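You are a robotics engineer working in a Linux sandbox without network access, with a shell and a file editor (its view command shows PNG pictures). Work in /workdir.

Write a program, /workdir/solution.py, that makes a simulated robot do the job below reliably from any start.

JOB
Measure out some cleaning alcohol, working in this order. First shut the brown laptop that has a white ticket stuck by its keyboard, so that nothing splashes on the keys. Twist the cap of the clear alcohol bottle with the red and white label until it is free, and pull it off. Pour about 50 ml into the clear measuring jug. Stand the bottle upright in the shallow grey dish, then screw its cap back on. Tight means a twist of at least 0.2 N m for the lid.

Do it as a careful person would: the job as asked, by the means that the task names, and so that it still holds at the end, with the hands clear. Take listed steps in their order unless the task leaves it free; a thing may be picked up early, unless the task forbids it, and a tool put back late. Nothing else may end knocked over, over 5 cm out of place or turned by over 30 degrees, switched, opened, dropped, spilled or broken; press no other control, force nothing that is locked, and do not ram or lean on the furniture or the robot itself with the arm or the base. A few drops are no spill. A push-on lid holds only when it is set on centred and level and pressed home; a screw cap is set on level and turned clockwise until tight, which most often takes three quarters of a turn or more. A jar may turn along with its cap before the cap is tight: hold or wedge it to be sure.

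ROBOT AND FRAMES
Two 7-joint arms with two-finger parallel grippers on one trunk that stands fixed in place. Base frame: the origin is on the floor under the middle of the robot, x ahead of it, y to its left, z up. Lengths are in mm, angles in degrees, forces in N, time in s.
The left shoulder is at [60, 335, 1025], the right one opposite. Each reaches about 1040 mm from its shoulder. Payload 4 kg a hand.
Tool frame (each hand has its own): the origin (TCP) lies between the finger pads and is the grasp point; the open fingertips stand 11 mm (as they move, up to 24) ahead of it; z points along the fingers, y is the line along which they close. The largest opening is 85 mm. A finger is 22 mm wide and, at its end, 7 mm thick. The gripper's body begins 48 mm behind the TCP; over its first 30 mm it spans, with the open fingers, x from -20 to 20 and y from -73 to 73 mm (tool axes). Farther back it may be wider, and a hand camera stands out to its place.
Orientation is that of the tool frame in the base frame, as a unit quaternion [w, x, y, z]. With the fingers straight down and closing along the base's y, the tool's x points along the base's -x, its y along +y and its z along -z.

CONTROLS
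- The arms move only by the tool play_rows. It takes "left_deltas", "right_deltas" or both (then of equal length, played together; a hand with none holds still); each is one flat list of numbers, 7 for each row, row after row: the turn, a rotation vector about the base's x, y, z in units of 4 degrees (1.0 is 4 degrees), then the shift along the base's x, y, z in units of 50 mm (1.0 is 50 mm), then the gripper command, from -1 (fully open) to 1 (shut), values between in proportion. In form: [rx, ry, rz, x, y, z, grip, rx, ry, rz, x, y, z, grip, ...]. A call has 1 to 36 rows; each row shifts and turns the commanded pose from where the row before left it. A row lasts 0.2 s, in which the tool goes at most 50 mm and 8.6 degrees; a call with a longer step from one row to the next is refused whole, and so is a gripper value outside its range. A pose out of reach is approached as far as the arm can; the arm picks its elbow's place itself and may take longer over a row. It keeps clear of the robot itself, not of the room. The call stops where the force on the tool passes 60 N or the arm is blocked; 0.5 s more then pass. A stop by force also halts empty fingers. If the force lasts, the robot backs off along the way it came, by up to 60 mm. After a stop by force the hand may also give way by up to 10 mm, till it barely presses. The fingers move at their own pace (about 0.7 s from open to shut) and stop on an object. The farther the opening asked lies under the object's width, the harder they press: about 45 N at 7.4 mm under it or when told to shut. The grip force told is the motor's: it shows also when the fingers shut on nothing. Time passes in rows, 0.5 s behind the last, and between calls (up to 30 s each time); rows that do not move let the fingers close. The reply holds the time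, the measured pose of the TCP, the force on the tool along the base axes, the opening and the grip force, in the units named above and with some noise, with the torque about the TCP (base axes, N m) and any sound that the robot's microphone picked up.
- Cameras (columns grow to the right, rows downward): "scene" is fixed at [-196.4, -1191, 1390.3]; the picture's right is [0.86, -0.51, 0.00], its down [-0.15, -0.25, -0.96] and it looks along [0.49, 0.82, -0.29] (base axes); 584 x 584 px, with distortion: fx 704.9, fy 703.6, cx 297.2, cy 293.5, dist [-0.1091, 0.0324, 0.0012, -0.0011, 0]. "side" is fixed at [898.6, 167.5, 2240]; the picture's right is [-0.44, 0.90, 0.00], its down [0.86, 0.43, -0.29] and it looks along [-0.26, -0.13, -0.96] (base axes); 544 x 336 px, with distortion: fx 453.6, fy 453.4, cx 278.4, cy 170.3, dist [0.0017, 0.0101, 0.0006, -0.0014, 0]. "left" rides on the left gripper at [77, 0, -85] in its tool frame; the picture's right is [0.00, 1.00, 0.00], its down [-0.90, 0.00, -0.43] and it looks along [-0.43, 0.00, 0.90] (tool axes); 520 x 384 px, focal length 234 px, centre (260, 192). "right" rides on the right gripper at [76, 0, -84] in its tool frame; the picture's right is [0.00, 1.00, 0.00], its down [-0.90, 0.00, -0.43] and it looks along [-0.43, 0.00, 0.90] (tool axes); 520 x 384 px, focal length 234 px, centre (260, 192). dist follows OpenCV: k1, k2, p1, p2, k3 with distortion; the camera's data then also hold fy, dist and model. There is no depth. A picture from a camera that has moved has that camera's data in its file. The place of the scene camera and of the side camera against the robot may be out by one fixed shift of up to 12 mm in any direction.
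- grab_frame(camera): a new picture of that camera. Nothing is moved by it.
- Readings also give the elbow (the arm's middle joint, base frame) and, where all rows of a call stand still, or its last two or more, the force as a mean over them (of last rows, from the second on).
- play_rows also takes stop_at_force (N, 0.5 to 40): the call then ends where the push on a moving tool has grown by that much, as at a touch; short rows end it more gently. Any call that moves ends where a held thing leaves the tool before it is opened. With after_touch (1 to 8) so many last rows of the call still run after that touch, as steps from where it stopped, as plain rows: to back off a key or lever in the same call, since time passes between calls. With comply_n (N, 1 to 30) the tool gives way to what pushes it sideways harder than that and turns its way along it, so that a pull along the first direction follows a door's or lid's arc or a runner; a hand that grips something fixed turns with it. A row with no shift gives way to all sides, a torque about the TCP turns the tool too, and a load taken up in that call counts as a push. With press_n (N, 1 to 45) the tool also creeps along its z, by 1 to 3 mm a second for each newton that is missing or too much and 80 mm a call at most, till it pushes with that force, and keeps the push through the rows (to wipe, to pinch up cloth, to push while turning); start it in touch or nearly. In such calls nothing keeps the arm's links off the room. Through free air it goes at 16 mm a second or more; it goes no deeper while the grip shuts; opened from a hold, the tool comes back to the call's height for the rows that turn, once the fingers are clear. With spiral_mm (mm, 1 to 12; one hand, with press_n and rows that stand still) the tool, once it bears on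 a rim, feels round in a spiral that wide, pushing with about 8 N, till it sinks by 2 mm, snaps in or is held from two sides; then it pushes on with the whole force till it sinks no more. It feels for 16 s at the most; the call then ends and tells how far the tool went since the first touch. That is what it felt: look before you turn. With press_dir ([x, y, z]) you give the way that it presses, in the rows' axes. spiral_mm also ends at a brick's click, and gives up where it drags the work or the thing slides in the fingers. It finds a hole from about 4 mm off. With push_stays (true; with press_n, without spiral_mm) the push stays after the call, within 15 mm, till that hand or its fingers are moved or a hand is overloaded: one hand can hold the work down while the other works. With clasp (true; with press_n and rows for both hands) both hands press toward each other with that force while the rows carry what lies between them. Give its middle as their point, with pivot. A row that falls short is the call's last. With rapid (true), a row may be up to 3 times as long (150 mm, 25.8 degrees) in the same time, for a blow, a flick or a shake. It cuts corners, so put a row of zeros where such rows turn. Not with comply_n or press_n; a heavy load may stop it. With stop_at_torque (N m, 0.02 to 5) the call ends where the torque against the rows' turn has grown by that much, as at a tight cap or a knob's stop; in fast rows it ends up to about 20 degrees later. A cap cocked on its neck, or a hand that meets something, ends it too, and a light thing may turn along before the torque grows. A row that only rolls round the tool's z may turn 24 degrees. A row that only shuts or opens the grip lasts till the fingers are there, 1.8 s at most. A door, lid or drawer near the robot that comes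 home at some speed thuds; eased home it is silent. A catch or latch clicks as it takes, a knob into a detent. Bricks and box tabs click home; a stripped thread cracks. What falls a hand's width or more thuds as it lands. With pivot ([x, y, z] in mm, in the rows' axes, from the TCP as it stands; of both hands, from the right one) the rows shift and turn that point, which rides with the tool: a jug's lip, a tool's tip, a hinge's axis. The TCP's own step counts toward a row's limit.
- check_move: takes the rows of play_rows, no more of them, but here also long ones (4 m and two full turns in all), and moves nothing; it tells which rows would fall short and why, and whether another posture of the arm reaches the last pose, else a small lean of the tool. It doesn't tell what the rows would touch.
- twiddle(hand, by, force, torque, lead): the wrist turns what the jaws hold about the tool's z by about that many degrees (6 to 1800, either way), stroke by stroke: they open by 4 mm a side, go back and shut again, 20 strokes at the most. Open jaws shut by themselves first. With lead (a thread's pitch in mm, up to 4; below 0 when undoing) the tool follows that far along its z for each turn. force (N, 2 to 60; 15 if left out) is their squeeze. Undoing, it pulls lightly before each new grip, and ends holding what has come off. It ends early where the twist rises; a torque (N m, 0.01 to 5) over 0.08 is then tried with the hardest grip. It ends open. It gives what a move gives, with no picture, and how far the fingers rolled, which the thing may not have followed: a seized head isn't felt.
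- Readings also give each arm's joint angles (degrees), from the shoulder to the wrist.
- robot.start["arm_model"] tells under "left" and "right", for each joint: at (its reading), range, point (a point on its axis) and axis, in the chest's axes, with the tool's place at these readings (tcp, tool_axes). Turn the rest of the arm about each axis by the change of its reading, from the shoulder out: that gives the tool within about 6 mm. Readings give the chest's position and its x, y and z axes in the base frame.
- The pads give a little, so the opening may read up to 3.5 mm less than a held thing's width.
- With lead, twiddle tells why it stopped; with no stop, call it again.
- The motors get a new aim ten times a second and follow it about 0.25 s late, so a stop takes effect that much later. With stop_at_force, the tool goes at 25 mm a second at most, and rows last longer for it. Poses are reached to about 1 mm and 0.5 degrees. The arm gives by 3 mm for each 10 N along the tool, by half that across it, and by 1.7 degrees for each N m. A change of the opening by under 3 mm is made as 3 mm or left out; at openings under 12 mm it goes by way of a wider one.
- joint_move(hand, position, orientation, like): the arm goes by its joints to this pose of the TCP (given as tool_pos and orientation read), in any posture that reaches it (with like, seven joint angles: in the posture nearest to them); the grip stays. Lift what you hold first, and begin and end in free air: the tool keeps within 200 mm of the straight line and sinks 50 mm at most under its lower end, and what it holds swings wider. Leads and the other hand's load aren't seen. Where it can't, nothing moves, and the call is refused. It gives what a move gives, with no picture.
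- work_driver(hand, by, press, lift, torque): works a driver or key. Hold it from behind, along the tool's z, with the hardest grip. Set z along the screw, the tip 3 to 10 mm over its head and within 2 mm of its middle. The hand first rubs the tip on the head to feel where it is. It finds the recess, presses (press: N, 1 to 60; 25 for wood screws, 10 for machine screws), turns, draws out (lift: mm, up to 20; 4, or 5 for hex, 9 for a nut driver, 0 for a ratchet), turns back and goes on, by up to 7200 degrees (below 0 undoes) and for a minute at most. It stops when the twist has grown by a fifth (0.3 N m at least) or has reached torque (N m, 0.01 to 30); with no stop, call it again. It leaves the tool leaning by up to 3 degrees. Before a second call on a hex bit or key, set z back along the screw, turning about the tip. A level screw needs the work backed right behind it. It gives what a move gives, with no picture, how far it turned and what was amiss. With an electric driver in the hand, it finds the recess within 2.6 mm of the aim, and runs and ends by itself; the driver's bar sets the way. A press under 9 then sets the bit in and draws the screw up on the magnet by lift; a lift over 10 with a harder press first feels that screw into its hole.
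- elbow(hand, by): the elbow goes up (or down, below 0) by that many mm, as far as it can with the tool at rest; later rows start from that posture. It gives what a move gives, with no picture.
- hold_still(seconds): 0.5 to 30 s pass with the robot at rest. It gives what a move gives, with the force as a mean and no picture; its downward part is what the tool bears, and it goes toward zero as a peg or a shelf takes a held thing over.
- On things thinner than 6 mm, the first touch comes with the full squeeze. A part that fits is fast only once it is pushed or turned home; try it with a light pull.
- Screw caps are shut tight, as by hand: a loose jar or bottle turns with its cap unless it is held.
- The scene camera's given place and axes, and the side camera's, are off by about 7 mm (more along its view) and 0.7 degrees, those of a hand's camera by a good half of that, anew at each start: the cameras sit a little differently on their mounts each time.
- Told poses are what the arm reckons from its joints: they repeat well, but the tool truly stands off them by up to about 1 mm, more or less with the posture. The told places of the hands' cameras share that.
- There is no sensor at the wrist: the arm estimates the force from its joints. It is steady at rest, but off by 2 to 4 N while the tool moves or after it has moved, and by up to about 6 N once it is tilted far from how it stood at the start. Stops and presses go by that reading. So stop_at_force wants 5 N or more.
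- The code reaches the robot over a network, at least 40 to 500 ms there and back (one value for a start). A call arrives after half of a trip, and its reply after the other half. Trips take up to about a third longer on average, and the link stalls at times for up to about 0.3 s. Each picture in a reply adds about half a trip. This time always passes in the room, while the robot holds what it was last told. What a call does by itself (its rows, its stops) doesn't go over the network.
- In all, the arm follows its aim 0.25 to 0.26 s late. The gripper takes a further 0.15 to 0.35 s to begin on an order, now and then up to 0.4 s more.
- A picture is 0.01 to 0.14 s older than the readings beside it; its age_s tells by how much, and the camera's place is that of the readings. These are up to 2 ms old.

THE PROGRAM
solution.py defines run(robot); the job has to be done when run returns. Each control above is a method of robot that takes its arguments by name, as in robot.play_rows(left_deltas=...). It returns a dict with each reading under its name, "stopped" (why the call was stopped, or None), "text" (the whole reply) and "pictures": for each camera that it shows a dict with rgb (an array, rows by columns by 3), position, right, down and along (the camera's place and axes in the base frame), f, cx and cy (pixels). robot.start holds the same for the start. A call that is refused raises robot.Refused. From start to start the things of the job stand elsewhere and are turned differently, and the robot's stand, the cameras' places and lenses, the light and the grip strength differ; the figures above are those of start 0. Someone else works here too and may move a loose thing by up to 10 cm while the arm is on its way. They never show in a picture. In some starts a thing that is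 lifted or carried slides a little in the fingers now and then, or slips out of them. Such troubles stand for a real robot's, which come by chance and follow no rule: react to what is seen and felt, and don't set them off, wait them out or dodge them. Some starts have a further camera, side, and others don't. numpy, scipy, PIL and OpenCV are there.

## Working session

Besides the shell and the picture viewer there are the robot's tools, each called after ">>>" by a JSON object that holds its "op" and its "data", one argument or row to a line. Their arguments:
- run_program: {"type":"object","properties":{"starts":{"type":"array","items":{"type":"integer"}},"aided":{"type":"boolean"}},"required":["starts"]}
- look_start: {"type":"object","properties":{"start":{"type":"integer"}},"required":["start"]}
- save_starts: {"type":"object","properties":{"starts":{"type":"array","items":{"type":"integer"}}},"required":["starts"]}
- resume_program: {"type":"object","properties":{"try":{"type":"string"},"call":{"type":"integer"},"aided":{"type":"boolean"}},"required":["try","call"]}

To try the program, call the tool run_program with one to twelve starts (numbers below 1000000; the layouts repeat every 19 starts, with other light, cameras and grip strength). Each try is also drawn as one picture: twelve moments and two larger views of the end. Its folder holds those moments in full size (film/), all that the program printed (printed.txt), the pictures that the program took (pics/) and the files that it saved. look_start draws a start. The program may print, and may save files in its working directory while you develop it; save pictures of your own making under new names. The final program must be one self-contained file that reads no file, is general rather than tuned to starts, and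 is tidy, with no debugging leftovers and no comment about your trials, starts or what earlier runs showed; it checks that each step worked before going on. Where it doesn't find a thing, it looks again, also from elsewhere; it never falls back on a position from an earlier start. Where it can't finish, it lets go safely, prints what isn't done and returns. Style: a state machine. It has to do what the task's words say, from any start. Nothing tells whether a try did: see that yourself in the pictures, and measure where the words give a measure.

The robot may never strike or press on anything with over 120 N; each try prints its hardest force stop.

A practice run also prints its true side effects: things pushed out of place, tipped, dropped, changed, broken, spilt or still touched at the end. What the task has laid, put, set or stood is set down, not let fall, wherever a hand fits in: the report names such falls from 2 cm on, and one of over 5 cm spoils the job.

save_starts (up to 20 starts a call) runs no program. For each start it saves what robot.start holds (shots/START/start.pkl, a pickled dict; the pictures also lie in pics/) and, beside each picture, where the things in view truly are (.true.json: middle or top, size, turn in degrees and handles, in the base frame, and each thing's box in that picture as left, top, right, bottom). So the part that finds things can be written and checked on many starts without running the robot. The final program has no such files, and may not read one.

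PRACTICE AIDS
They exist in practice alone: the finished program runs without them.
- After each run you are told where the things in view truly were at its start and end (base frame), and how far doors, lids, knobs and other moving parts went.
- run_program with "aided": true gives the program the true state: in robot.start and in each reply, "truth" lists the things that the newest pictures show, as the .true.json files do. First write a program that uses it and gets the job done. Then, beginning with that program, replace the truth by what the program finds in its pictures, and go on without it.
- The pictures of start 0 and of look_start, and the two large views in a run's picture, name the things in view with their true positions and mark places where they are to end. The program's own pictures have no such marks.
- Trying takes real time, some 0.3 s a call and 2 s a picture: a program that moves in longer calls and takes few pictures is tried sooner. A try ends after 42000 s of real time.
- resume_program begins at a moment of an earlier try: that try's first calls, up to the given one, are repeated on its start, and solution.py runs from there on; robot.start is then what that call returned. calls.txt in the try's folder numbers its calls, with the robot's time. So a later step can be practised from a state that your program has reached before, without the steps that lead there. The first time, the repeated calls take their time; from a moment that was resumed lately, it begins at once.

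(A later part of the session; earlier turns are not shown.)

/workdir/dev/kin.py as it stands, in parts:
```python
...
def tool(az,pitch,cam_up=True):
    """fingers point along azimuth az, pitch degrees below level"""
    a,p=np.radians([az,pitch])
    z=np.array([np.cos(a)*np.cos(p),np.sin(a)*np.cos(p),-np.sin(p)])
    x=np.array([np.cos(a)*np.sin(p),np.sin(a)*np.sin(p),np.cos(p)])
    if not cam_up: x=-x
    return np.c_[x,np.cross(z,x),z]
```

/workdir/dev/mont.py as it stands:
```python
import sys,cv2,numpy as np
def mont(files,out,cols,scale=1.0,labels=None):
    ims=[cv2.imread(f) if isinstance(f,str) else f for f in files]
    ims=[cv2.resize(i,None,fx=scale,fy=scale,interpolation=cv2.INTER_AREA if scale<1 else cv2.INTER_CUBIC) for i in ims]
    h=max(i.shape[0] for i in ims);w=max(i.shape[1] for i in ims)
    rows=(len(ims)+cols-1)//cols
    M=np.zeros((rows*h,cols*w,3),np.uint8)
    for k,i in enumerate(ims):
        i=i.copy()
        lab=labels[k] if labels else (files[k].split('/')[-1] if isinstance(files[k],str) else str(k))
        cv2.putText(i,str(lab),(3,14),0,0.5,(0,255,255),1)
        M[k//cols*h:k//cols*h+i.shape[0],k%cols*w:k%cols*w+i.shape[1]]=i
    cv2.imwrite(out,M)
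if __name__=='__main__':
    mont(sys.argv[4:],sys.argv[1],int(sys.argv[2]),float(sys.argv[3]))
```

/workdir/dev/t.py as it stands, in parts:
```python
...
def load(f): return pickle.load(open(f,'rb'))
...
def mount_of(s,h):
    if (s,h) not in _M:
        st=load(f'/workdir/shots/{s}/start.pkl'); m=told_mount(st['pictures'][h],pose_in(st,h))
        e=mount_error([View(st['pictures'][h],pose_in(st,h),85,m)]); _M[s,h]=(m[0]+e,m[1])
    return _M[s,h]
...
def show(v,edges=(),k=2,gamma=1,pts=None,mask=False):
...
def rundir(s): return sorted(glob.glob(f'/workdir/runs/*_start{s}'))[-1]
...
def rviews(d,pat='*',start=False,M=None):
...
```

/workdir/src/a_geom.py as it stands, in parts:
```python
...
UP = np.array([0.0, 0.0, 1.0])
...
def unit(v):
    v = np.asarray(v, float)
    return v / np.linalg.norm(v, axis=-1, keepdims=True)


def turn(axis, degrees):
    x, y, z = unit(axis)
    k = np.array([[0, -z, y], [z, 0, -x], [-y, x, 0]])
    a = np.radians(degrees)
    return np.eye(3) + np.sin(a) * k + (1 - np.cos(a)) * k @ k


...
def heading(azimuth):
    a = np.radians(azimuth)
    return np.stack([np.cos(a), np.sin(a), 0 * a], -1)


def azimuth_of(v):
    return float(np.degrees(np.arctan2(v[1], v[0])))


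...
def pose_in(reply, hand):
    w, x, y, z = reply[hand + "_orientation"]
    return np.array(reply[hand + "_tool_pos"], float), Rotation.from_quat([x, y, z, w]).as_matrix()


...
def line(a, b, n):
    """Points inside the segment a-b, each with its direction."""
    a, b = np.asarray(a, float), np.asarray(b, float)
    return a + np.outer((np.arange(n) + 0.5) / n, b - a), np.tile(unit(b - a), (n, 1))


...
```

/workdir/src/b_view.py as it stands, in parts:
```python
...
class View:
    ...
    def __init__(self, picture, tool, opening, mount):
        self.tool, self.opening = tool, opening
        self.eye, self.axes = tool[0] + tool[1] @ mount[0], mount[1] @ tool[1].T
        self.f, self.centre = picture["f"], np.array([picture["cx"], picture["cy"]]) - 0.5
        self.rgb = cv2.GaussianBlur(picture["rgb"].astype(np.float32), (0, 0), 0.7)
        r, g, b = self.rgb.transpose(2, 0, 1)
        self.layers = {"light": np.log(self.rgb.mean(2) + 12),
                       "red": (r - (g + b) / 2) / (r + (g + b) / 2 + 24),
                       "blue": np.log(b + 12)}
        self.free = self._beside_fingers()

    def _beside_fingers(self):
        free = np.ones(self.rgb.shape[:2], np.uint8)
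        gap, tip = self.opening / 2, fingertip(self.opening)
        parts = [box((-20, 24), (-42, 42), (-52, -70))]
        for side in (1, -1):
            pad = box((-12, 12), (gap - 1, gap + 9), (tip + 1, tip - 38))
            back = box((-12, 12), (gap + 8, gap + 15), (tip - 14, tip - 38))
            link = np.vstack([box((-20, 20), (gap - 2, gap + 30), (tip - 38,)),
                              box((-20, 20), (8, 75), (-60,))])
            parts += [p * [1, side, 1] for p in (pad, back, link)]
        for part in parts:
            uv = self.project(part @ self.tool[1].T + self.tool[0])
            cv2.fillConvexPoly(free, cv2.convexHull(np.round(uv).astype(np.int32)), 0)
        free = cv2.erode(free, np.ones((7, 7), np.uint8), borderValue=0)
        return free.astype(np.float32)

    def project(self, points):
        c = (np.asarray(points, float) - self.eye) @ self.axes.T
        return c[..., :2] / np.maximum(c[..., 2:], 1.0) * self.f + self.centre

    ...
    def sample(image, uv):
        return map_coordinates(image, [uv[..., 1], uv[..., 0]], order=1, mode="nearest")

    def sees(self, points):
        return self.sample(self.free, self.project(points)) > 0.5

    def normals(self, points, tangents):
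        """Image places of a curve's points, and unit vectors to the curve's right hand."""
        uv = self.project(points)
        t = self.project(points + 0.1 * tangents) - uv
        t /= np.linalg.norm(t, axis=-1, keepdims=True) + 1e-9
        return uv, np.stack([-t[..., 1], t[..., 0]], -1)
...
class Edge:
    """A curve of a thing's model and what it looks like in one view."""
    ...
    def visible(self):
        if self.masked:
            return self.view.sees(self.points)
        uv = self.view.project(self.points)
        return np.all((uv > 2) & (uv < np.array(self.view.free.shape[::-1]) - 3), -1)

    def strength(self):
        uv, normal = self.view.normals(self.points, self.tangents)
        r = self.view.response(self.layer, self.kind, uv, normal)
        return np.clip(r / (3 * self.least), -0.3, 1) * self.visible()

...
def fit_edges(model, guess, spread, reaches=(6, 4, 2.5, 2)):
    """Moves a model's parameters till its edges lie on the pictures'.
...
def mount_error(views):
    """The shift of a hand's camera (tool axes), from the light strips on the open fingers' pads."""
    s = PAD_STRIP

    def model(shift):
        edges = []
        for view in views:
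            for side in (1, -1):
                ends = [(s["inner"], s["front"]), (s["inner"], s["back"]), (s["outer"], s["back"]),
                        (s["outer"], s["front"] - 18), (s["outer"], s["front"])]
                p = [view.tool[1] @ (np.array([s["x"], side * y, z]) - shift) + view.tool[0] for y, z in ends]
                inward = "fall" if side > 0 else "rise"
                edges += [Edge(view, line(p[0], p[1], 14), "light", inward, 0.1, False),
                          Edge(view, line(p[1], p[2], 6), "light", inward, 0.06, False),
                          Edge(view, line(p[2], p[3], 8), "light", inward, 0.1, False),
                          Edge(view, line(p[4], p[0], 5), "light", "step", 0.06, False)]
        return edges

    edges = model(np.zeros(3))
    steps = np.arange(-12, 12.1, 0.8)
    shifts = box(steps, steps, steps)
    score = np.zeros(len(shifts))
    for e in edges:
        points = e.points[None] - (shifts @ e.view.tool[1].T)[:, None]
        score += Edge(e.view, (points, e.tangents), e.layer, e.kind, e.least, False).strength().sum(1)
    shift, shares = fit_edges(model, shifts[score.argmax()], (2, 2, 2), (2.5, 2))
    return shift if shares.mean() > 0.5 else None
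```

View /workdir/view/a.png

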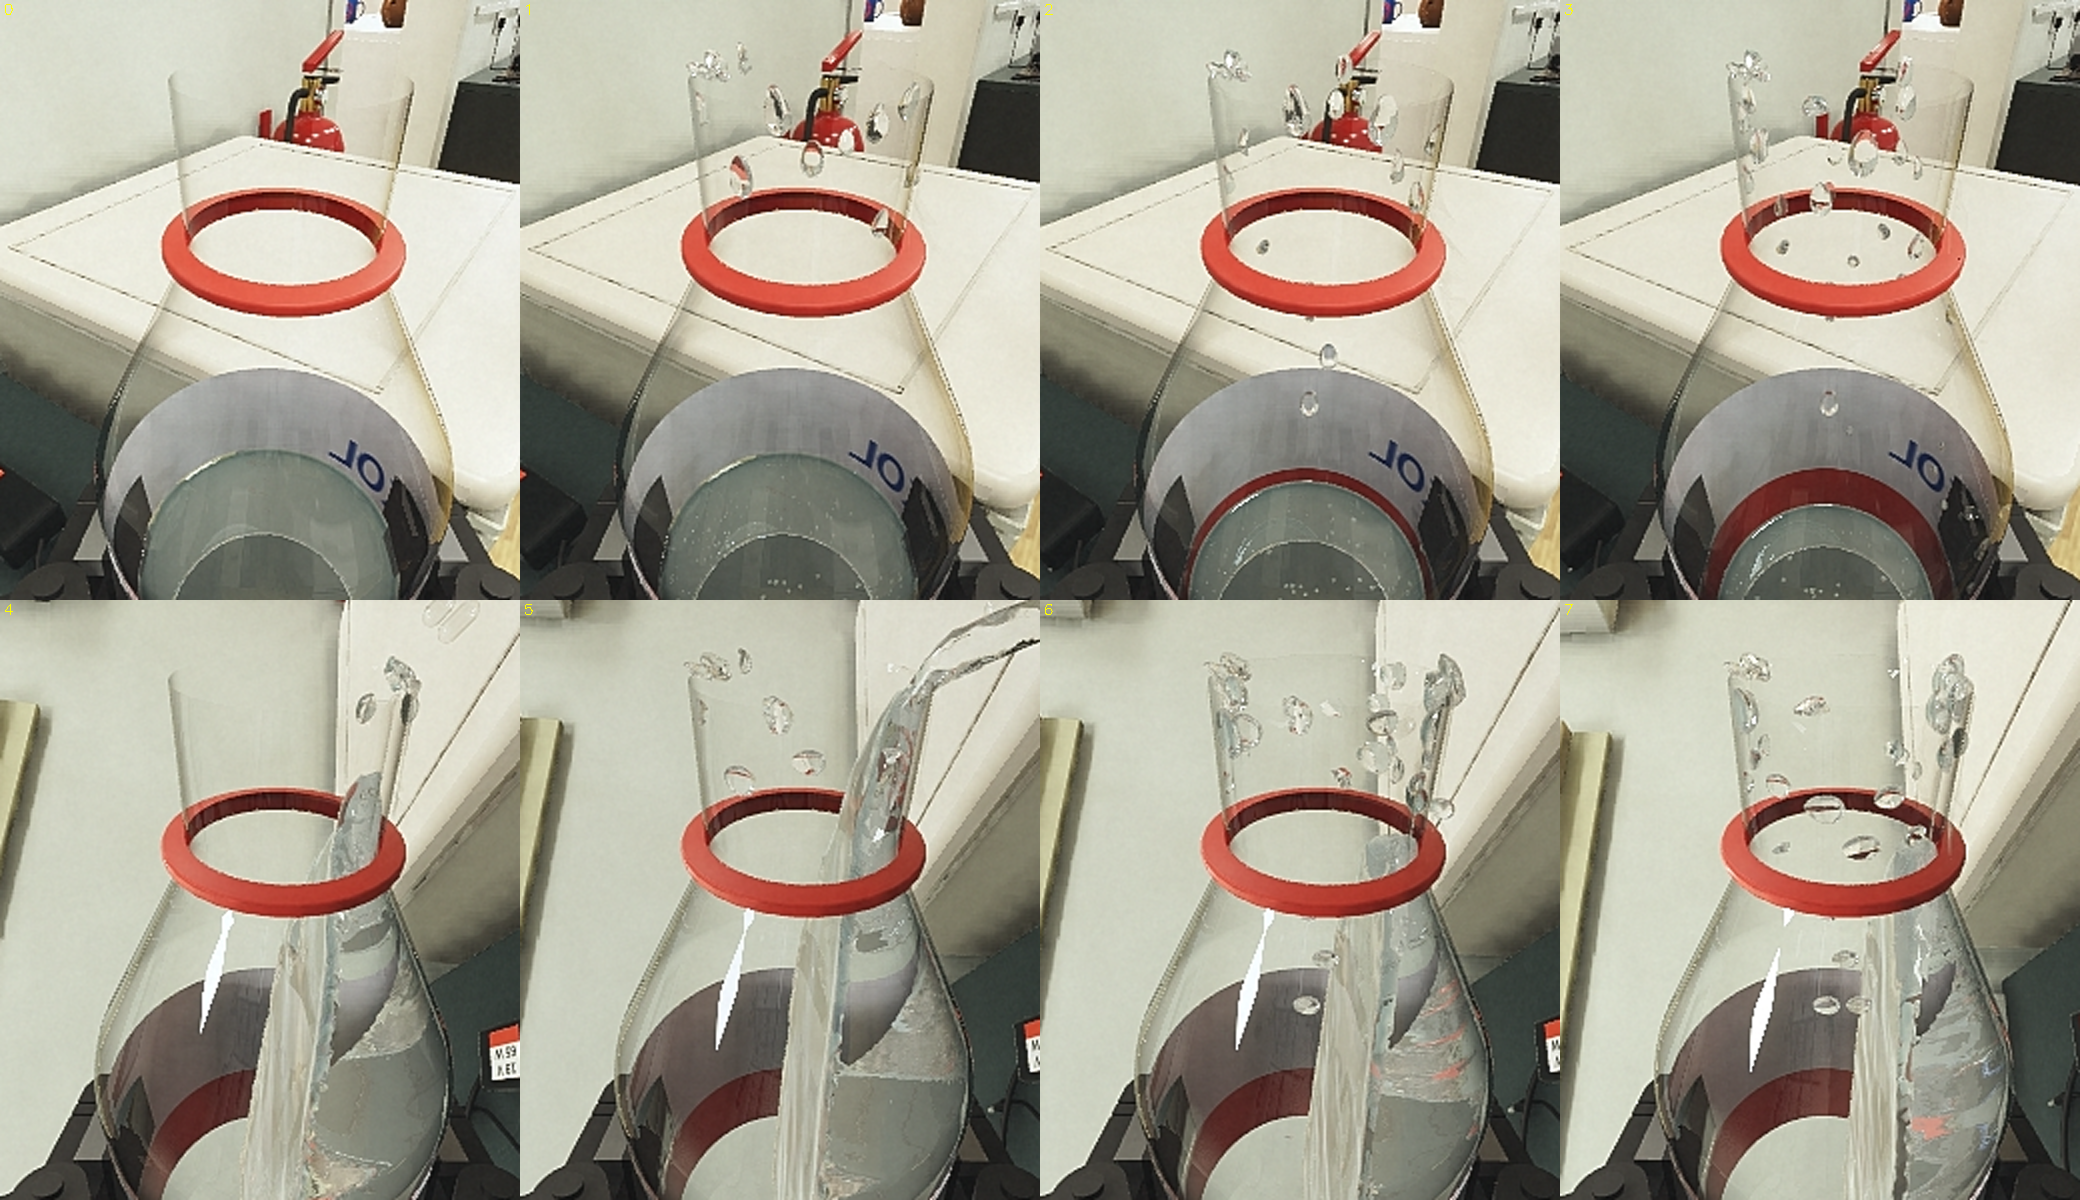

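```bash
cd /workdir; ls runs/00[3-6]_start4/*.pkl; cat > /tmp/a.py <<'EOF'
exec(open('/workdir/dev/t.py').read())
for f in sorted(glob.glob('/workdir/runs/00[3-7]_start4/l*.pkl')):
    d=load(f); t=d['truth'].get('alcohol bottle'); p,R=pose_in(d['last'],'left')
    print(f[14:],t['centre'],t['tilt'],t['foot_top_z'],(np.array(t['centre'])-p)@R,d['last']['left_grip_width'],d['truth'].get('lid',{}).get('centre'))
print(mount_of(4,'left'))
EOF
python3 /tmp/a.py
```

```text
runs/003_start4/l_at.pkl
runs/003_start4/l_grip.pkl
runs/003_start4/l_pre.pkl
runs/003_start4/lid0.pkl
runs/003_start4/lid1.pkl
runs/003_start4/lid2.pkl
runs/003_start4/s_grip.pkl
runs/004_start4/l_at.pkl
runs/004_start4/l_end.pkl
runs/004_start4/l_t0.pkl
runs/004_start4/l_t1.pkl
runs/004_start4/l_t2.pkl
runs/004_start4/l_t3.pkl
runs/004_start4/r_at.pkl
runs/004_start4/r_end.pkl
runs/004_start4/r_pre.pkl
runs/004_start4/s_at.pkl
runs/005_start4/l_off.pkl
runs/005_start4/r_off.pkl
runs/006_start4/l_0.pkl
runs/006_start4/l_40.pkl
runs/006_start4/l_40b.pkl
runs/006_start4/l_60.pkl
runs/006_start4/l_60b.pkl
runs/006_start4/l_66.pkl
runs/006_start4/l_66b.pkl
runs/006_start4/l_70.pkl
runs/006_start4/l_70b.pkl
runs/006_start4/l_73.pkl
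runs/006_start4/l_73b.pkl
runs/006_start4/l_76.pkl
runs/006_start4/l_76b.pkl
runs/006_start4/l_79.pkl
runs/006_start4/l_79b.pkl
runs/006_start4/l_82.pkl
runs/006_start4/l_82b.pkl
runs/006_start4/l_done.pkl
runs/006_start4/l_off.pkl
runs/006_start4/l_up.pkl
runs/006_start4/r_0.pkl
runs/006_start4/r_40.pkl
runs/006_start4/r_60.pkl
runs/006_start4/r_66.pkl
runs/006_start4/r_70.pkl
runs/006_start4/r_73.pkl
runs/006_start4/r_76.pkl
runs/006_start4/r_79.pkl
runs/006_start4/r_82.pkl
runs/006_start4/r_done.pkl
runs/006_start4/r_off.pkl
003_start4/l_at.pkl [562.0, -100.0, 844.0] 0 [760.0, 928.0] [ 5.81 -0.39 -1.11] 85.2 [562.0, -100.0, 923.0]
003_start4/l_grip.pkl [562.0, -100.0, 844.0] 0 [760.0, 928.0] [ 6.   -0.3  -1.55] 61.2 [562.0, -101.0, 924.0]
003_start4/l_pre.pkl [562.0, -100.0, 844.0] 0 [760.0, 928.0] [  6.01   0.29 108.06] 85.2 [562.0, -100.0, 923.0]
003_start4/lid0.pkl [562.0, -100.0, 844.0] 0 [760.0, 928.0] [-342.2   355.84  -40.31] 0.0 [562.0, -100.0, 923.0]
003_start4/lid1.pkl [562.0, -100.0, 844.0] 0 [760.0, 928.0] [-220.71  353.1    24.43] 0.0 [562.0, -100.0, 923.0]
003_start4/lid2.pkl [562.0, -100.0, 844.0] 0 [760.0, 928.0] [-41.05 355.25 -41.5 ] 0.0 [562.0, -100.0, 923.0]
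004_start4/l_at.pkl [562.0, -101.0, 844.0] 0 [760.0, 928.0] [ 6.63  0.37 -0.39] 60.4 [562.0, -101.0, 924.0]
004_start4/l_end.pkl [564.0, -102.0, 853.0] 1 [768.0, 937.0] [ 6.77 -0.46 -0.6 ] 60.4 [563.0, -101.0, 942.0]
004_start4/l_t0.pkl [562.0, -101.0, 844.0] 0 [760.0, 928.0] [ 6.55  0.06 -0.33] 60.4 [562.0, -101.0, 925.0]
004_start4/l_t1.pkl [563.0, -101.0, 846.0] 0 [762.0, 930.0] [ 6.94  0.18 -0.76] 60.4 [563.0, -101.0, 928.0]
004_start4/l_t2.pkl [563.0, -101.0, 848.0] 0 [764.0, 933.0] [ 6.25 -0.17 -1.02] 60.4 [562.0, -101.0, 931.0]
004_start4/l_t3.pkl [563.0, -102.0, 852.0] 1 [768.0, 937.0] [ 5.84  0.51 -0.61] 60.4 [562.0, -101.0, 935.0]
005_start4/l_off.pkl [564.0, -101.0, 851.0] 1 [767.0, 936.0] [ 6.2  -0.63 -0.39] 60.4 [562.0, -101.0, 967.0]
006_start4/l_0.pkl [590.0, -431.0, 1017.0] 0 [932.0, 1101.0] [ 7.13  0.48 -1.21] 60.4 [437.0, -617.0, 1083.0]
006_start4/l_40.pkl [633.0, -402.0, 969.0] 40 [879.0, 1059.0] [ 6.61  0.73 -1.52] 60.0 [437.0, -617.0, 1083.0]
006_start4/l_40b.pkl [633.0, -402.0, 969.0] 40 [879.0, 1059.0] [ 6.86  0.69 -1.43] 60.0 [437.0, -617.0, 1083.0]
006_start4/l_60.pkl [646.0, -395.0, 952.0] 60 [874.0, 1029.0] [ 7.36 -0.98 -0.65] 60.0 [438.0, -617.0, 1083.0]
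006_start4/l_60b.pkl [646.0, -395.0, 952.0] 60 [875.0, 1029.0] [ 7.07  0.24 -1.42] 60.0 [438.0, -617.0, 1083.0]
006_start4/l_66.pkl [648.0, -392.0, 961.0] 66 [891.0, 1032.0] [ 6.7   0.73 -1.7 ] 60.0 [438.0, -617.0, 1083.0]
006_start4/l_66b.pkl [648.0, -392.0, 961.0] 66 [891.0, 1032.0] [ 6.72  0.87 -1.76] 60.0 [438.0, -617.0, 1083.0]
006_start4/l_70.pkl [651.0, -392.0, 968.0] 70 [901.0, 1034.0] [ 6.4   0.04 -1.28] 60.0 [438.0, -617.0, 1083.0]
006_start4/l_70b.pkl [651.0, -392.0, 968.0] 70 [901.0, 1034.0] [ 6.4  -0.16 -1.23] 60.0 [438.0, -617.0, 1083.0]
006_start4/l_73.pkl [651.0, -392.0, 973.0] 73 [910.0, 1036.0] [ 7.05  0.52 -0.65] 60.0 [438.0, -617.0, 1083.0]
006_start4/l_73b.pkl [651.0, -392.0, 973.0] 73 [910.0, 1035.0] [ 7.13  0.24 -0.67] 60.0 [438.0, -617.0, 1083.0]
006_start4/l_76.pkl [650.0, -391.0, 975.0] 76 [915.0, 1035.0] [ 6.98  1.05 -1.1 ] 60.0 [438.0, -617.0, 1083.0]
006_start4/l_76b.pkl [650.0, -391.0, 975.0] 76 [916.0, 1035.0] [ 7.21  0.69 -1.13] 60.0 [438.0, -617.0, 1083.0]
006_start4/l_79.pkl [651.0, -392.0, 980.0] 79 [924.0, 1036.0] [ 7.32  0.54 -1.52] 60.0 [438.0, -617.0, 1083.0]
006_start4/l_79b.pkl [652.0, -392.0, 980.0] 79 [925.0, 1036.0] [ 6.93  0.84 -0.86] 60.0 [438.0, -617.0, 1083.0]
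006_start4/l_82.pkl [651.0, -391.0, 986.0] 82 [934.0, 1037.0] [ 7.32 -0.58 -1.11] 60.0 [438.0, -617.0, 1083.0]
006_start4/l_82b.pkl [651.0, -391.0, 985.0] 82 [934.0, 1037.0] [ 7.13  0.81 -1.06] 60.0 [438.0, -617.0, 1083.0]
006_start4/l_done.pkl [591.0, -430.0, 1016.0] 1 [932.0, 1101.0] [ 6.08  0.71 -0.85] 60.0 [437.0, -617.0, 1083.0]
006_start4/l_off.pkl [564.0, -101.0, 851.0] 1 [767.0, 936.0] [ 6.2  -0.63 -0.39] 60.4 [563.0, -100.0, 966.0]
006_start4/l_up.pkl [564.0, -101.0, 952.0] 1 [868.0, 1037.0] [ 6.06 -0.68 -0.13] 60.4 [438.0, -617.0, 1083.0]
007_start4/l_0.pkl [586.0, -431.0, 998.0] 2 [912.0, 1083.0] [ 3.    0.59 -1.95] 59.2 [474.0, -683.0, 1033.0]
007_start4/l_84_0.pkl [649.0, -391.0, 987.0] 84 [939.0, 1035.0] [ 3.98  0.65 -1.62] 59.2 [474.0, -683.0, 1033.0]
007_start4/l_84_1.pkl [649.0, -391.0, 987.0] 84 [939.0, 1035.0] [ 4.11  0.76 -1.63] 59.2 [474.0, -683.0, 1033.0]
007_start4/l_84_2.pkl [649.0, -391.0, 987.0] 84 [940.0, 1035.0] [ 4.17  0.77 -1.7 ] 59.2 [474.0, -683.0, 1033.0]
007_start4/l_87_0.pkl [649.0, -391.0, 988.0] 87 [945.0, 1031.0] [ 3.7   0.41 -2.16] 59.2 [474.0, -683.0, 1033.0]
007_start4/l_87_1.pkl [649.0, -391.0, 988.0] 87 [945.0, 1032.0] [ 4.4   0.55 -2.2 ] 59.2 [474.0, -683.0, 1033.0]
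007_start4/l_87_2.pkl [649.0, -391.0, 988.0] 87 [945.0, 1032.0] [ 4.32  0.55 -2.27] 59.2 [474.0, -683.0, 1033.0]
007_start4/l_90_0.pkl [648.0, -392.0, 987.0] 90 [947.0, 1026.0] [ 4.35 -0.23 -2.13] 59.2 [474.0, -683.0, 1033.0]
007_start4/l_90_1.pkl [648.0, -392.0, 987.0] 90 [947.0, 1027.0] [ 4.71  0.08 -2.09] 59.2 [474.0, -683.0, 1033.0]
007_start4/l_90_2.pkl [648.0, -392.0, 987.0] 90 [947.0, 1027.0] [ 4.71  0.08 -2.09] 59.2 [474.0, -683.0, 1033.0]
007_start4/l_done84.pkl [587.0, -431.0, 998.0] 2 [913.0, 1084.0] [ 3.03 -0.04 -1.43] 59.2 [474.0, -683.0, 1033.0]
007_start4/l_done87.pkl [585.0, -432.0, 998.0] 2 [912.0, 1083.0] [ 3.3   0.72 -1.99] 59.2 [474.0, -683.0, 1033.0]
007_start4/l_done90.pkl [586.0, -432.0, 999.0] 2 [914.0, 1085.0] [ 2.7  0.6 -1.5] 59.2 [474.0, -683.0, 1033.0]
(array([ 76.1 ,  -1.67, -79.29]), array([[-0.  ,  1.  , -0.  ],
       [-0.9 , -0.  , -0.43],
       [-0.43, -0.  ,  0.9 ]]))
```

```bash
cd /workdir; cat > /tmp/a.py <<'EOF'
exec(open('/workdir/dev/t.py').read())
ims=[]
def crop(v,P,h,k):
    u,w=v.project(np.array(P,float)).astype(int); im=cv2.copyMakeBorder(show(v,k=1),200,200,200,200,0)
    return cv2.resize(im[w+200-h:w+200+h,u+200-h:u+200+h],None,fx=k,fy=k,interpolation=cv2.INTER_CUBIC)
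for s in (101,103,107,111,114):
    V=rviews(rundir(s)); T=V[-1].truth
    ims+=[crop(V[1],T['measuring jug']['centre'],80,2.5),crop(V[2],T['measuring jug']['centre'],80,2.5),crop(V[2],T['parts dish']['centre'],50,4),crop(V[2],T['alcohol bottle']['centre'],66,3)]
mont(ims[:16],'/workdir/view/a.png',4)
EOF
python3 /tmp/a.py
```

```text
(no output)
```

View /workdir/view/a.png

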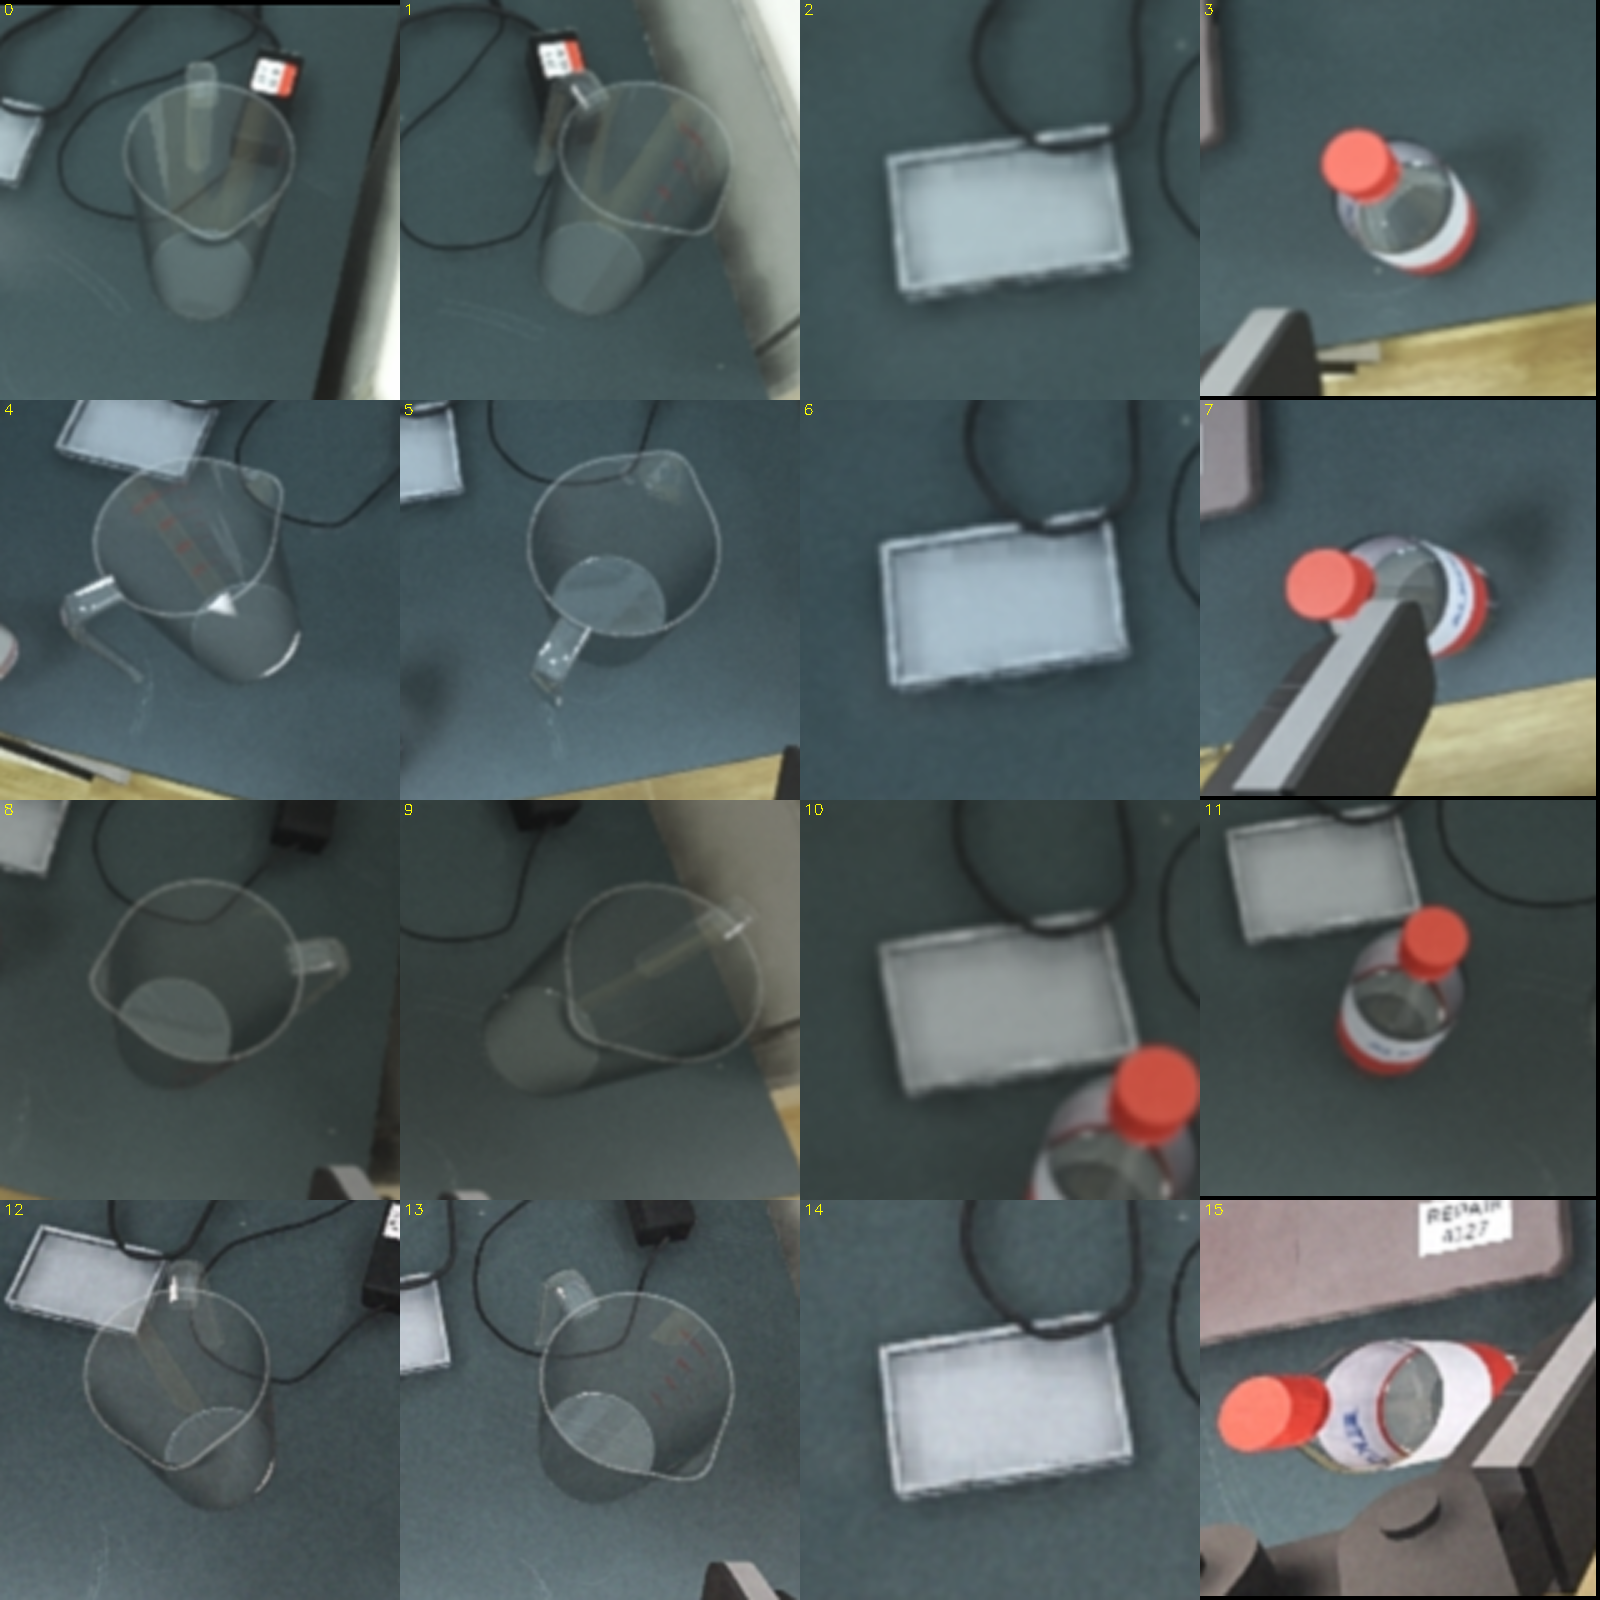

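```bash
cd /workdir; cat > /tmp/a.py <<'EOF'
exec(open('/workdir/dev/t.py').read())
D={s:rviews(rundir(s)) for s in range(100,116)}
def avg(fn,z,hx,hy,res,side=None):
    xs=np.arange(-hx,hx+.01,res); ys=np.arange(-hy,hy+.01,res); G=np.stack(np.meshgrid(xs,ys[::-1]),-1); acc=0;n=0
    for s,V in D.items():
        c,yaw=fn(V[-1].truth); R=turn(UP,yaw)
        P=np.concatenate([G@R[:2,:2].T+c[:2],np.full(G.shape[:2]+(1,),z)],-1)
        for v in V:
            m=v.sees(P); uv=v.project(P)
            im=np.stack([v.sample(v.rgb[...,k],uv) for k in (2,1,0)],-1); acc=acc+im*m[...,None]; n=n+m[...,None]
    im=acc/np.maximum(n,1); lo,hi=np.percentile(im,[0.5,99.8]); im=np.clip((im-lo)/(hi-lo)*255,0,255).astype(np.uint8).copy()
    for x in np.arange(-200,201,20):
        cv2.line(im,(int((x+hx)/res),0),(int((x+hx)/res),8 if x%100 else 20),(0,255,0)); cv2.line(im,(0,int((hy-x)/res)),(8 if x%100 else 20,int((hy-x)/res)),(0,255,0))
    return im,xs,ys[::-1]
j,xs,ys=avg(lambda T:(np.array(T['measuring jug']['centre']),T['measuring jug']['yaw']),904,120,100,0.3)
g=j[...,1].astype(float)
for a in range(0,181,10):
    r=np.arange(50,80,.1); out=[]
    for sg in (1,-1):
        P=r[:,None]*heading(sg*a)[:2]; out.append(r[map_coordinates(g,[(100-P[:,1])/.3,(P[:,0]+120)/.3],order=1).argmax()])
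    print(a,np.round(out,1),end='; ')
d,_,_=avg(lambda T:(np.array(T['parts dish']['centre']),90),771,80,66,0.2)
l,_,_=avg(lambda T:(np.array(T['ticketed laptop lid']['pivot'])+[-135,-2.7,0],91.15),780,230,190,0.57)
mont([j,d,l],'/workdir/view/a.png',3)
EOF
python3 /tmp/a.py
```

```text
0 [50. 50.]; 10 [50. 50.]; 20 [50.2 50. ]; 30 [79.7 79.9]; 40 [50.  64.8]; 50 [50. 50.]; 60 [50. 50.]; 70 [51.5 51.3]; 80 [53.7 53.6]; 90 [58. 56.]; 100 [59.8 58.7]; 110 [62.4 61.8]; 120 [65.  64.2]; 130 [67.7 66.8]; 140 [69.7 68.1]; 150 [70.7 69.6]; 160 [74.1 72.1]; 170 [79.9 78. ]; 180 [77.1 77.1]; 
```

View /workdir/view/a.png

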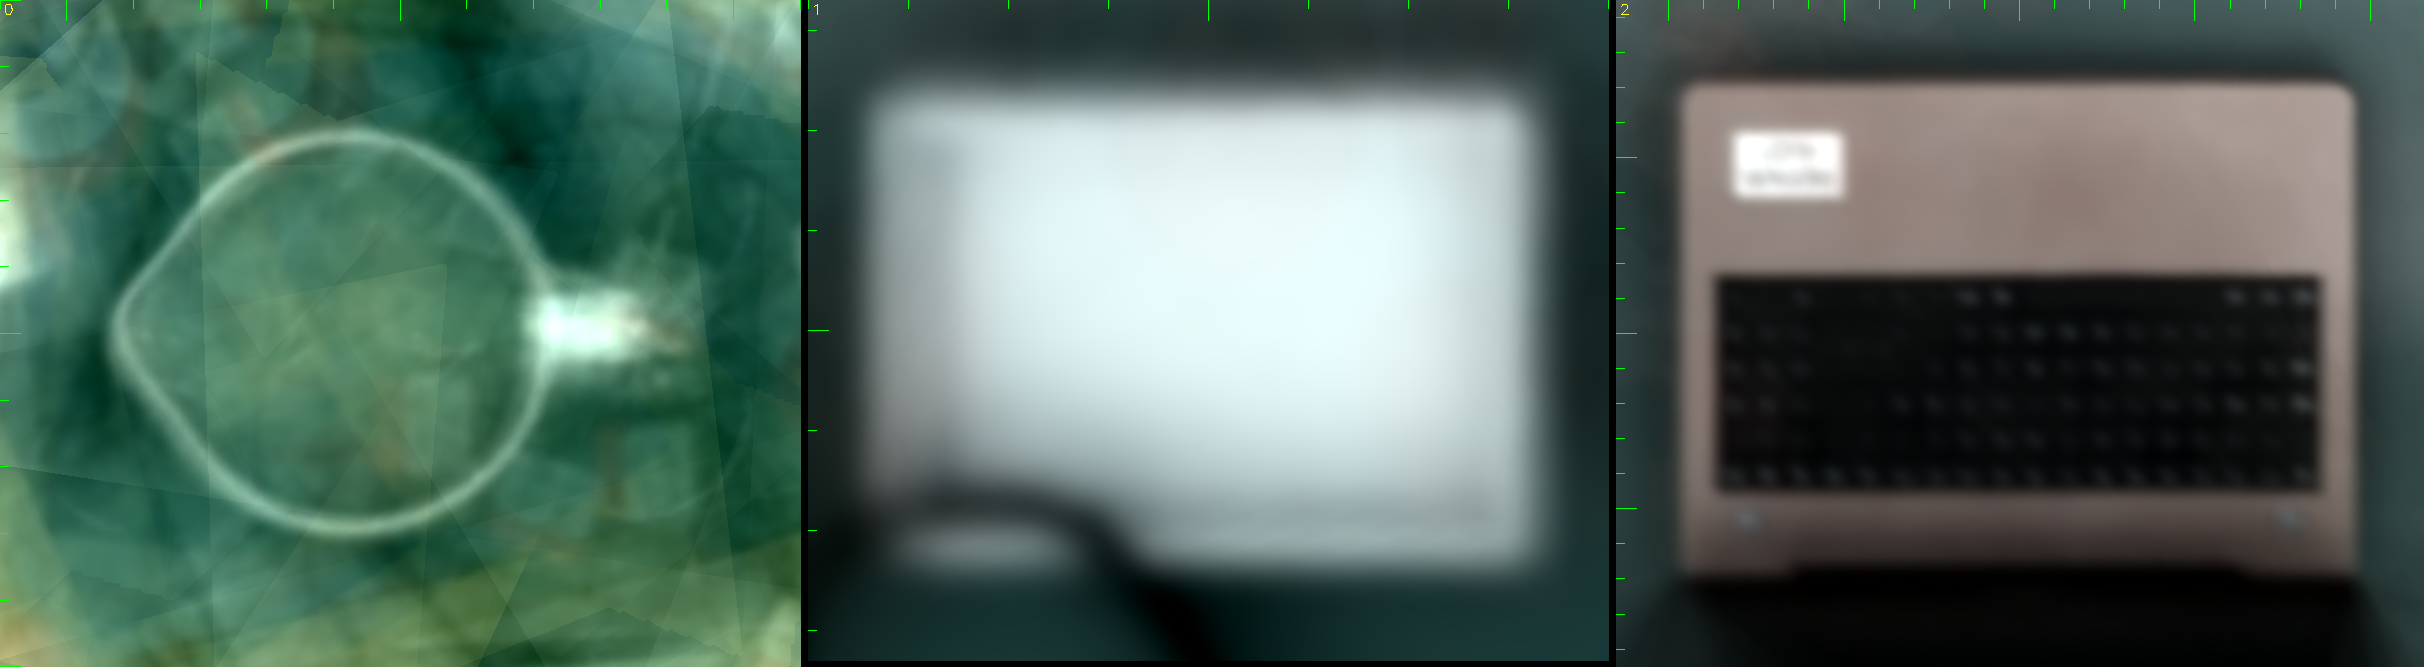

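```bash
cd /workdir; python3 - <<'EOF'
import re
p='src/b_view.py'; s=open(p).read()
s=s.replace('''        return map_coordinates(image, [uv[..., 1], uv[..., 0]], order=1, mode="nearest")
''','''        flat = np.clip(uv, -9, 9999).astype(np.float32).reshape(-1, uv.shape[-2], 2)
        values = cv2.remap(image, flat, None, cv2.INTER_LINEAR, borderMode=cv2.BORDER_REPLICATE)
        return values.reshape(uv.shape[:-1] + image.shape[2:]).astype(float)
''')
s=s.replace('''    def sees(self, points):
        return self.sample(self.free, self.project(points)) > 0.5
''','''    def sees(self, points):
        return self.sample(self.free, self.project(points)) > 0.5

    def hide(self, points):
        """Leaves out the part of the picture that a body with these corners covers."""
        if np.all((points - self.eye) @ self.axes[2] > 10):
            cv2.fillConvexPoly(self.free, cv2.convexHull(np.round(self.project(points)).astype(np.int32)), 0)
''')
s=s.replace('''        self.free = self._beside_fingers()

    def _beside_fingers(self):
        free = np.ones(self.rgb.shape[:2], np.uint8)
''','''        self.free = np.ones(self.rgb.shape[:2], np.float32)
        self._hide_fingers()

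    def _hide_fingers(self):
''')
s=s.replace('''            uv = self.project(part @ self.tool[1].T + self.tool[0])
            cv2.fillConvexPoly(free, cv2.convexHull(np.round(uv).astype(np.int32)), 0)
        free = cv2.erode(free, np.ones((7, 7), np.uint8), borderValue=0)
        return free.astype(np.float32)
''','''            self.hide(part @ self.tool[1].T + self.tool[0])
        self.free = cv2.erode(self.free, np.ones((7, 7), np.uint8), borderValue=0)
''')
s=s.replace('''        for view in views:
            for side in (1, -1):''','''        for view in views:
            for side in (1, -1):''')
s=s.replace('''        points = e.points[None] - (shifts @ e.view.tool[1].T)[:, None]''','''        points = e.points[None] - (shifts @ e.view.tool[1].T)[:, None]''')
open(p,'w').write(s)
EOF
cat > src/c_flat.py <<'EOF'


# ---------------------------------------------------------------- laptop, dish and jug

def joined(*curves):
    return np.vstack([c[0] for c in curves]), np.vstack([c[1] for c in curves])


def outline(corners, z, spacing):
    """An open chain of level lines."""
    corners = [np.array([x, y, z], float) for x, y in corners]
    return joined(*[line(a + 3 * unit(b - a), b - 3 * unit(b - a), max(3, int(np.linalg.norm(b - a) / spacing)))
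                    for a, b in zip(corners, corners[1:])])


def rectangle(xs, ys, z, spacing):
    return outline([(xs[0], ys[0]), (xs[1], ys[0]), (xs[1], ys[1]), (xs[0], ys[1]), (xs[0], ys[0])], z, spacing)


JUG = dict(height=145.0, radius=60.0, spout=72.0, handle=102.0)
LAPTOP = dict(hinge=26.0, lid=270.0, depth=277.0, half=192.0, shut=32.0)
DISH = dict(half=(65.0, 45.0), rim=12.0)


def jug_rim():
    angles = np.linspace(20, 340, 55)
    rim = heading(angles) * (59 + 12 * np.exp(-((angles - 180) / 23) ** 2))[:, None] + (JUG["height"] - 1) * UP
    return (rim[1:] + rim[:-1]) / 2, unit(np.diff(rim, axis=0))


# Level edges in each thing's own frame, counter-clockwise, with heights over the desk.
# The laptop's origin lies under its hinge, x away from its user; the jug's x points to its handle.
SHAPES = {
    "laptop": [(rectangle((-250, -211), (-163, -100), 20, 5), "light", "fall", 0.04),
               (outline([(-44, 172), (-168, 172), (-168, -172), (-44, -172), (-44, 172)], 20, 22), "light", "rise", 0.06),
               (outline([(-20, 192), (-277, 192), (-277, -192), (-20, -192)], 20, 22), "red", "fall", 0.015)],
    "dish": [(rectangle((-65, 65), (-45, 45), 11, 8), "light", "fall", 0.07)],
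    "jug": [(jug_rim(), "light", "line", 0.02)],
}
TURNS = {"laptop": np.arange(-45, 46, 2.5), "dish": np.arange(0, 180, 5), "jug": np.arange(0, 360, 12)}


class Placed:
    """Where a thing stands: its origin on the desk and its turn."""

    def __init__(self, x, y, z, yaw):
        self.origin, self.yaw, self.axes = np.array([x, y, z], float), float(yaw), turn(UP, yaw)

    def point(self, own):
        return np.asarray(own, float) @ self.axes.T + self.origin

    def own(self, points):
        return (points - self.origin) @ self.axes


def shape_edges(name, placed, views):
    return [Edge(view, (placed.point(points), tangents @ placed.axes.T), *looks)
            for (points, tangents), *looks in SHAPES[name] for view in views]


def likely_places(name, views, desk, around, span, count=4, cell=3.0):
    """The places and turns at which the pictures hold most of a thing's edges."""
    n = int(span / cell)
    rim = int(max(np.linalg.norm(part[0][0][:, :2], axis=1).max() for part in SHAPES[name]) / cell) + 2
    steps = np.arange(-n - rim, n + rim + 1) * cell
    grid = np.stack(np.meshgrid(around[0] + steps, around[1] + steps, [desk], indexing="ij"), -1)[:, :, 0]
    score = np.zeros((len(TURNS[name]), 2 * n + 1, 2 * n + 1), np.float32)
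    for (points, tangents), *looks in SHAPES[name]:
        level, evidence = grid + points[0, 2] * UP, {}
        seen = np.maximum(sum(view.sees(level) * 1.0 for view in views), 1)
        for plane, yaw in zip(score, TURNS[name]):
            cells = np.round(points @ turn(UP, yaw).T / cell).astype(int) + rim
            for (i, j, _), tangent in zip(cells, tangents):
                way = round((azimuth_of(tangent) + yaw) / 22.5) % 16
                if way not in evidence:
                    total = sum(Edge(view, (level, heading(22.5 * way)), *looks).strength() for view in views)
                    evidence[way] = (total / seen ** 0.7).astype(np.float32)
                plane += evidence[way][i:i + 2 * n + 1, j:j + 2 * n + 1]
    best, found = score.max(0), []
    for _ in range(count):
        i, j = np.unravel_index(best.argmax(), best.shape)
        found.append((*grid[i + rim, j + rim, :2], TURNS[name][score[:, i, j].argmax()]))
        best[max(i - 6, 0):i + 7, max(j - 6, 0):j + 7] = -np.inf
    return found


def find_shape(name, views, desk, around, span):
    """Finds the laptop, the dish or the jug within span of a place, or gives None."""
    def model(p):
        return shape_edges(name, Placed(p[0], p[1], desk, p[2]), views)

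    best, best_merit = None, 0
    for guess in likely_places(name, views, desk, around, span):
        (x, y, yaw), shares = fit_edges(model, guess, (6, 6, 8), (4, 2.5, 2))
        seen = np.array([e.visible().mean() for e in model((x, y, yaw))]).reshape(-1, len(views))
        weight = np.maximum(seen.sum(1), 0.8)
        merit = ((shares.reshape(seen.shape) * seen).sum(1) / weight).min()
        if merit > best_merit:
            best, best_merit = Placed(x, y, desk, yaw), merit
    best.merit = best_merit
    return best
EOF
cat > /tmp/a.py <<'EOF'
exec(open('/workdir/dev/t.py').read())
def tr(T,name):
    if name=='jug':
        t=T['measuring jug']; return np.array(t['centre'])[:2]-14.5*heading(t['yaw'])[:2],t['yaw']
    if name=='dish': return np.array(T['parts dish']['centre'][:2]),90
    return np.array(T['ticketed laptop lid']['pivot'][:2]),1.15
for s in range(100,116):
    V=rviews(rundir(s)); T=V[-1].truth; out=[]
    for name,ar,sp in (('laptop',(800,250),400),('dish',(700,-100),450),('jug',(650,-250),450)):
        t=time.time(); f=find_shape(name,V,760,ar,sp); c,yaw=tr(T,name)
        out.append('%s %s %5.1f m%.2f %.1fs'%(name,np.round(f.origin[:2]-c,1),(f.yaw-yaw+180)%360-180,f.merit,time.time()-t))
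    print(s,' | '.join(out),flush=True)
EOF
python3 /tmp/a.py
```

```text
100 laptop [-4.7  0.8]   0.1 m0.52 5.9s | dish [-6.6 -0. ]  -0.0 m0.57 0.9s | jug [-4.5  0.4]  12.1 m0.77 1.0s
101 laptop [-3.1  1. ]   0.0 m0.49 4.8s | dish [-4.4 -2.1]   0.2 m0.70 0.9s | jug [-4.4 -2.1]   6.2 m0.69 0.9s
102 laptop [-2.4  0.4]  -0.0 m0.35 4.6s | dish [-1.5 -4.4]  -0.5 m0.60 1.0s | jug [-0.7 -1.4]   5.3 m0.54 1.0s
103 laptop [-0.2  1.3]   0.2 m0.41 4.9s | dish [1.8 1.3]   0.5 m0.69 0.9s | jug [1.2 0. ]   0.2 m0.73 0.9s
104 laptop [-1.8 -1.6]   0.4 m0.37 4.9s | dish [0.4 3.5]   0.1 m0.58 0.9s | jug [0.9 2. ]   3.1 m0.87 0.9s
105 laptop [-3.1  5.2]   0.7 m0.35 5.1s | dish [0.  4.6]   0.8 m0.83 0.9s | jug [3.  4.2]  -4.7 m0.57 0.9s
106 laptop [ 2.  -2.2]   0.0 m0.38 4.8s | dish [ 4.  -2.4]   0.1 m0.75 0.9s | jug [ 0.4 -1.7]  -4.7 m0.78 0.9s
107 laptop [0.7 4.4]   0.2 m0.44 4.8s | dish [2.8 4. ]  -0.3 m0.65 1.0s | jug [ 0.5 -1.7]  -8.5 m0.84 0.9s
108 laptop [-1.4 -4.4]  -0.2 m0.37 5.1s | dish [-0.5  5.3]   0.2 m0.74 1.0s | jug [2.2 2.7] 150.7 m0.65 0.9s
109 laptop [-1.2  2.9]   0.2 m0.64 4.8s | dish [-0.1  0.8]   0.1 m0.65 0.9s | jug [ 0.2 -1.1] -72.0 m0.66 1.0s
110 laptop [ 0.8 -1.1]  -0.1 m0.58 4.9s | dish [ 1.4 -0.3]   0.1 m0.57 0.9s | jug [3.  1.7]   0.5 m0.88 1.0s
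111 laptop [-2.3 -2.6]  -0.1 m0.47 5.2s | dish [-0.8 -0.9]  -0.0 m0.75 0.9s | jug [-0.2  0.3]  -8.3 m0.75 0.9s
112 laptop [ 1.6 -3.5]  -0.2 m0.26 5.0s | dish [ 0.6 -4.2]  -0.4 m0.89 1.0s | jug [-1.8 -2.5]   7.8 m0.85 1.0s
113 laptop [-3.4  3.2]   0.7 m0.43 4.9s | dish [-1.1 -4.2]   1.1 m0.53 0.9s | jug [ 1.  -4.4]   0.1 m0.73 0.9s
114 laptop [-1.5  1.4]   0.5 m0.57 4.8s | dish [ 0.9 -2.5]   0.6 m0.84 1.0s | jug [ 1.6 -4.2]   1.5 m0.80 1.0s
115 laptop [ 0.1 -1.4]  -0.3 m0.44 4.9s | dish [-8.6 -0.9]  -0.7 m0.68 1.0s | jug [0.7 1. ]  -7.7 m0.90 1.0s
```

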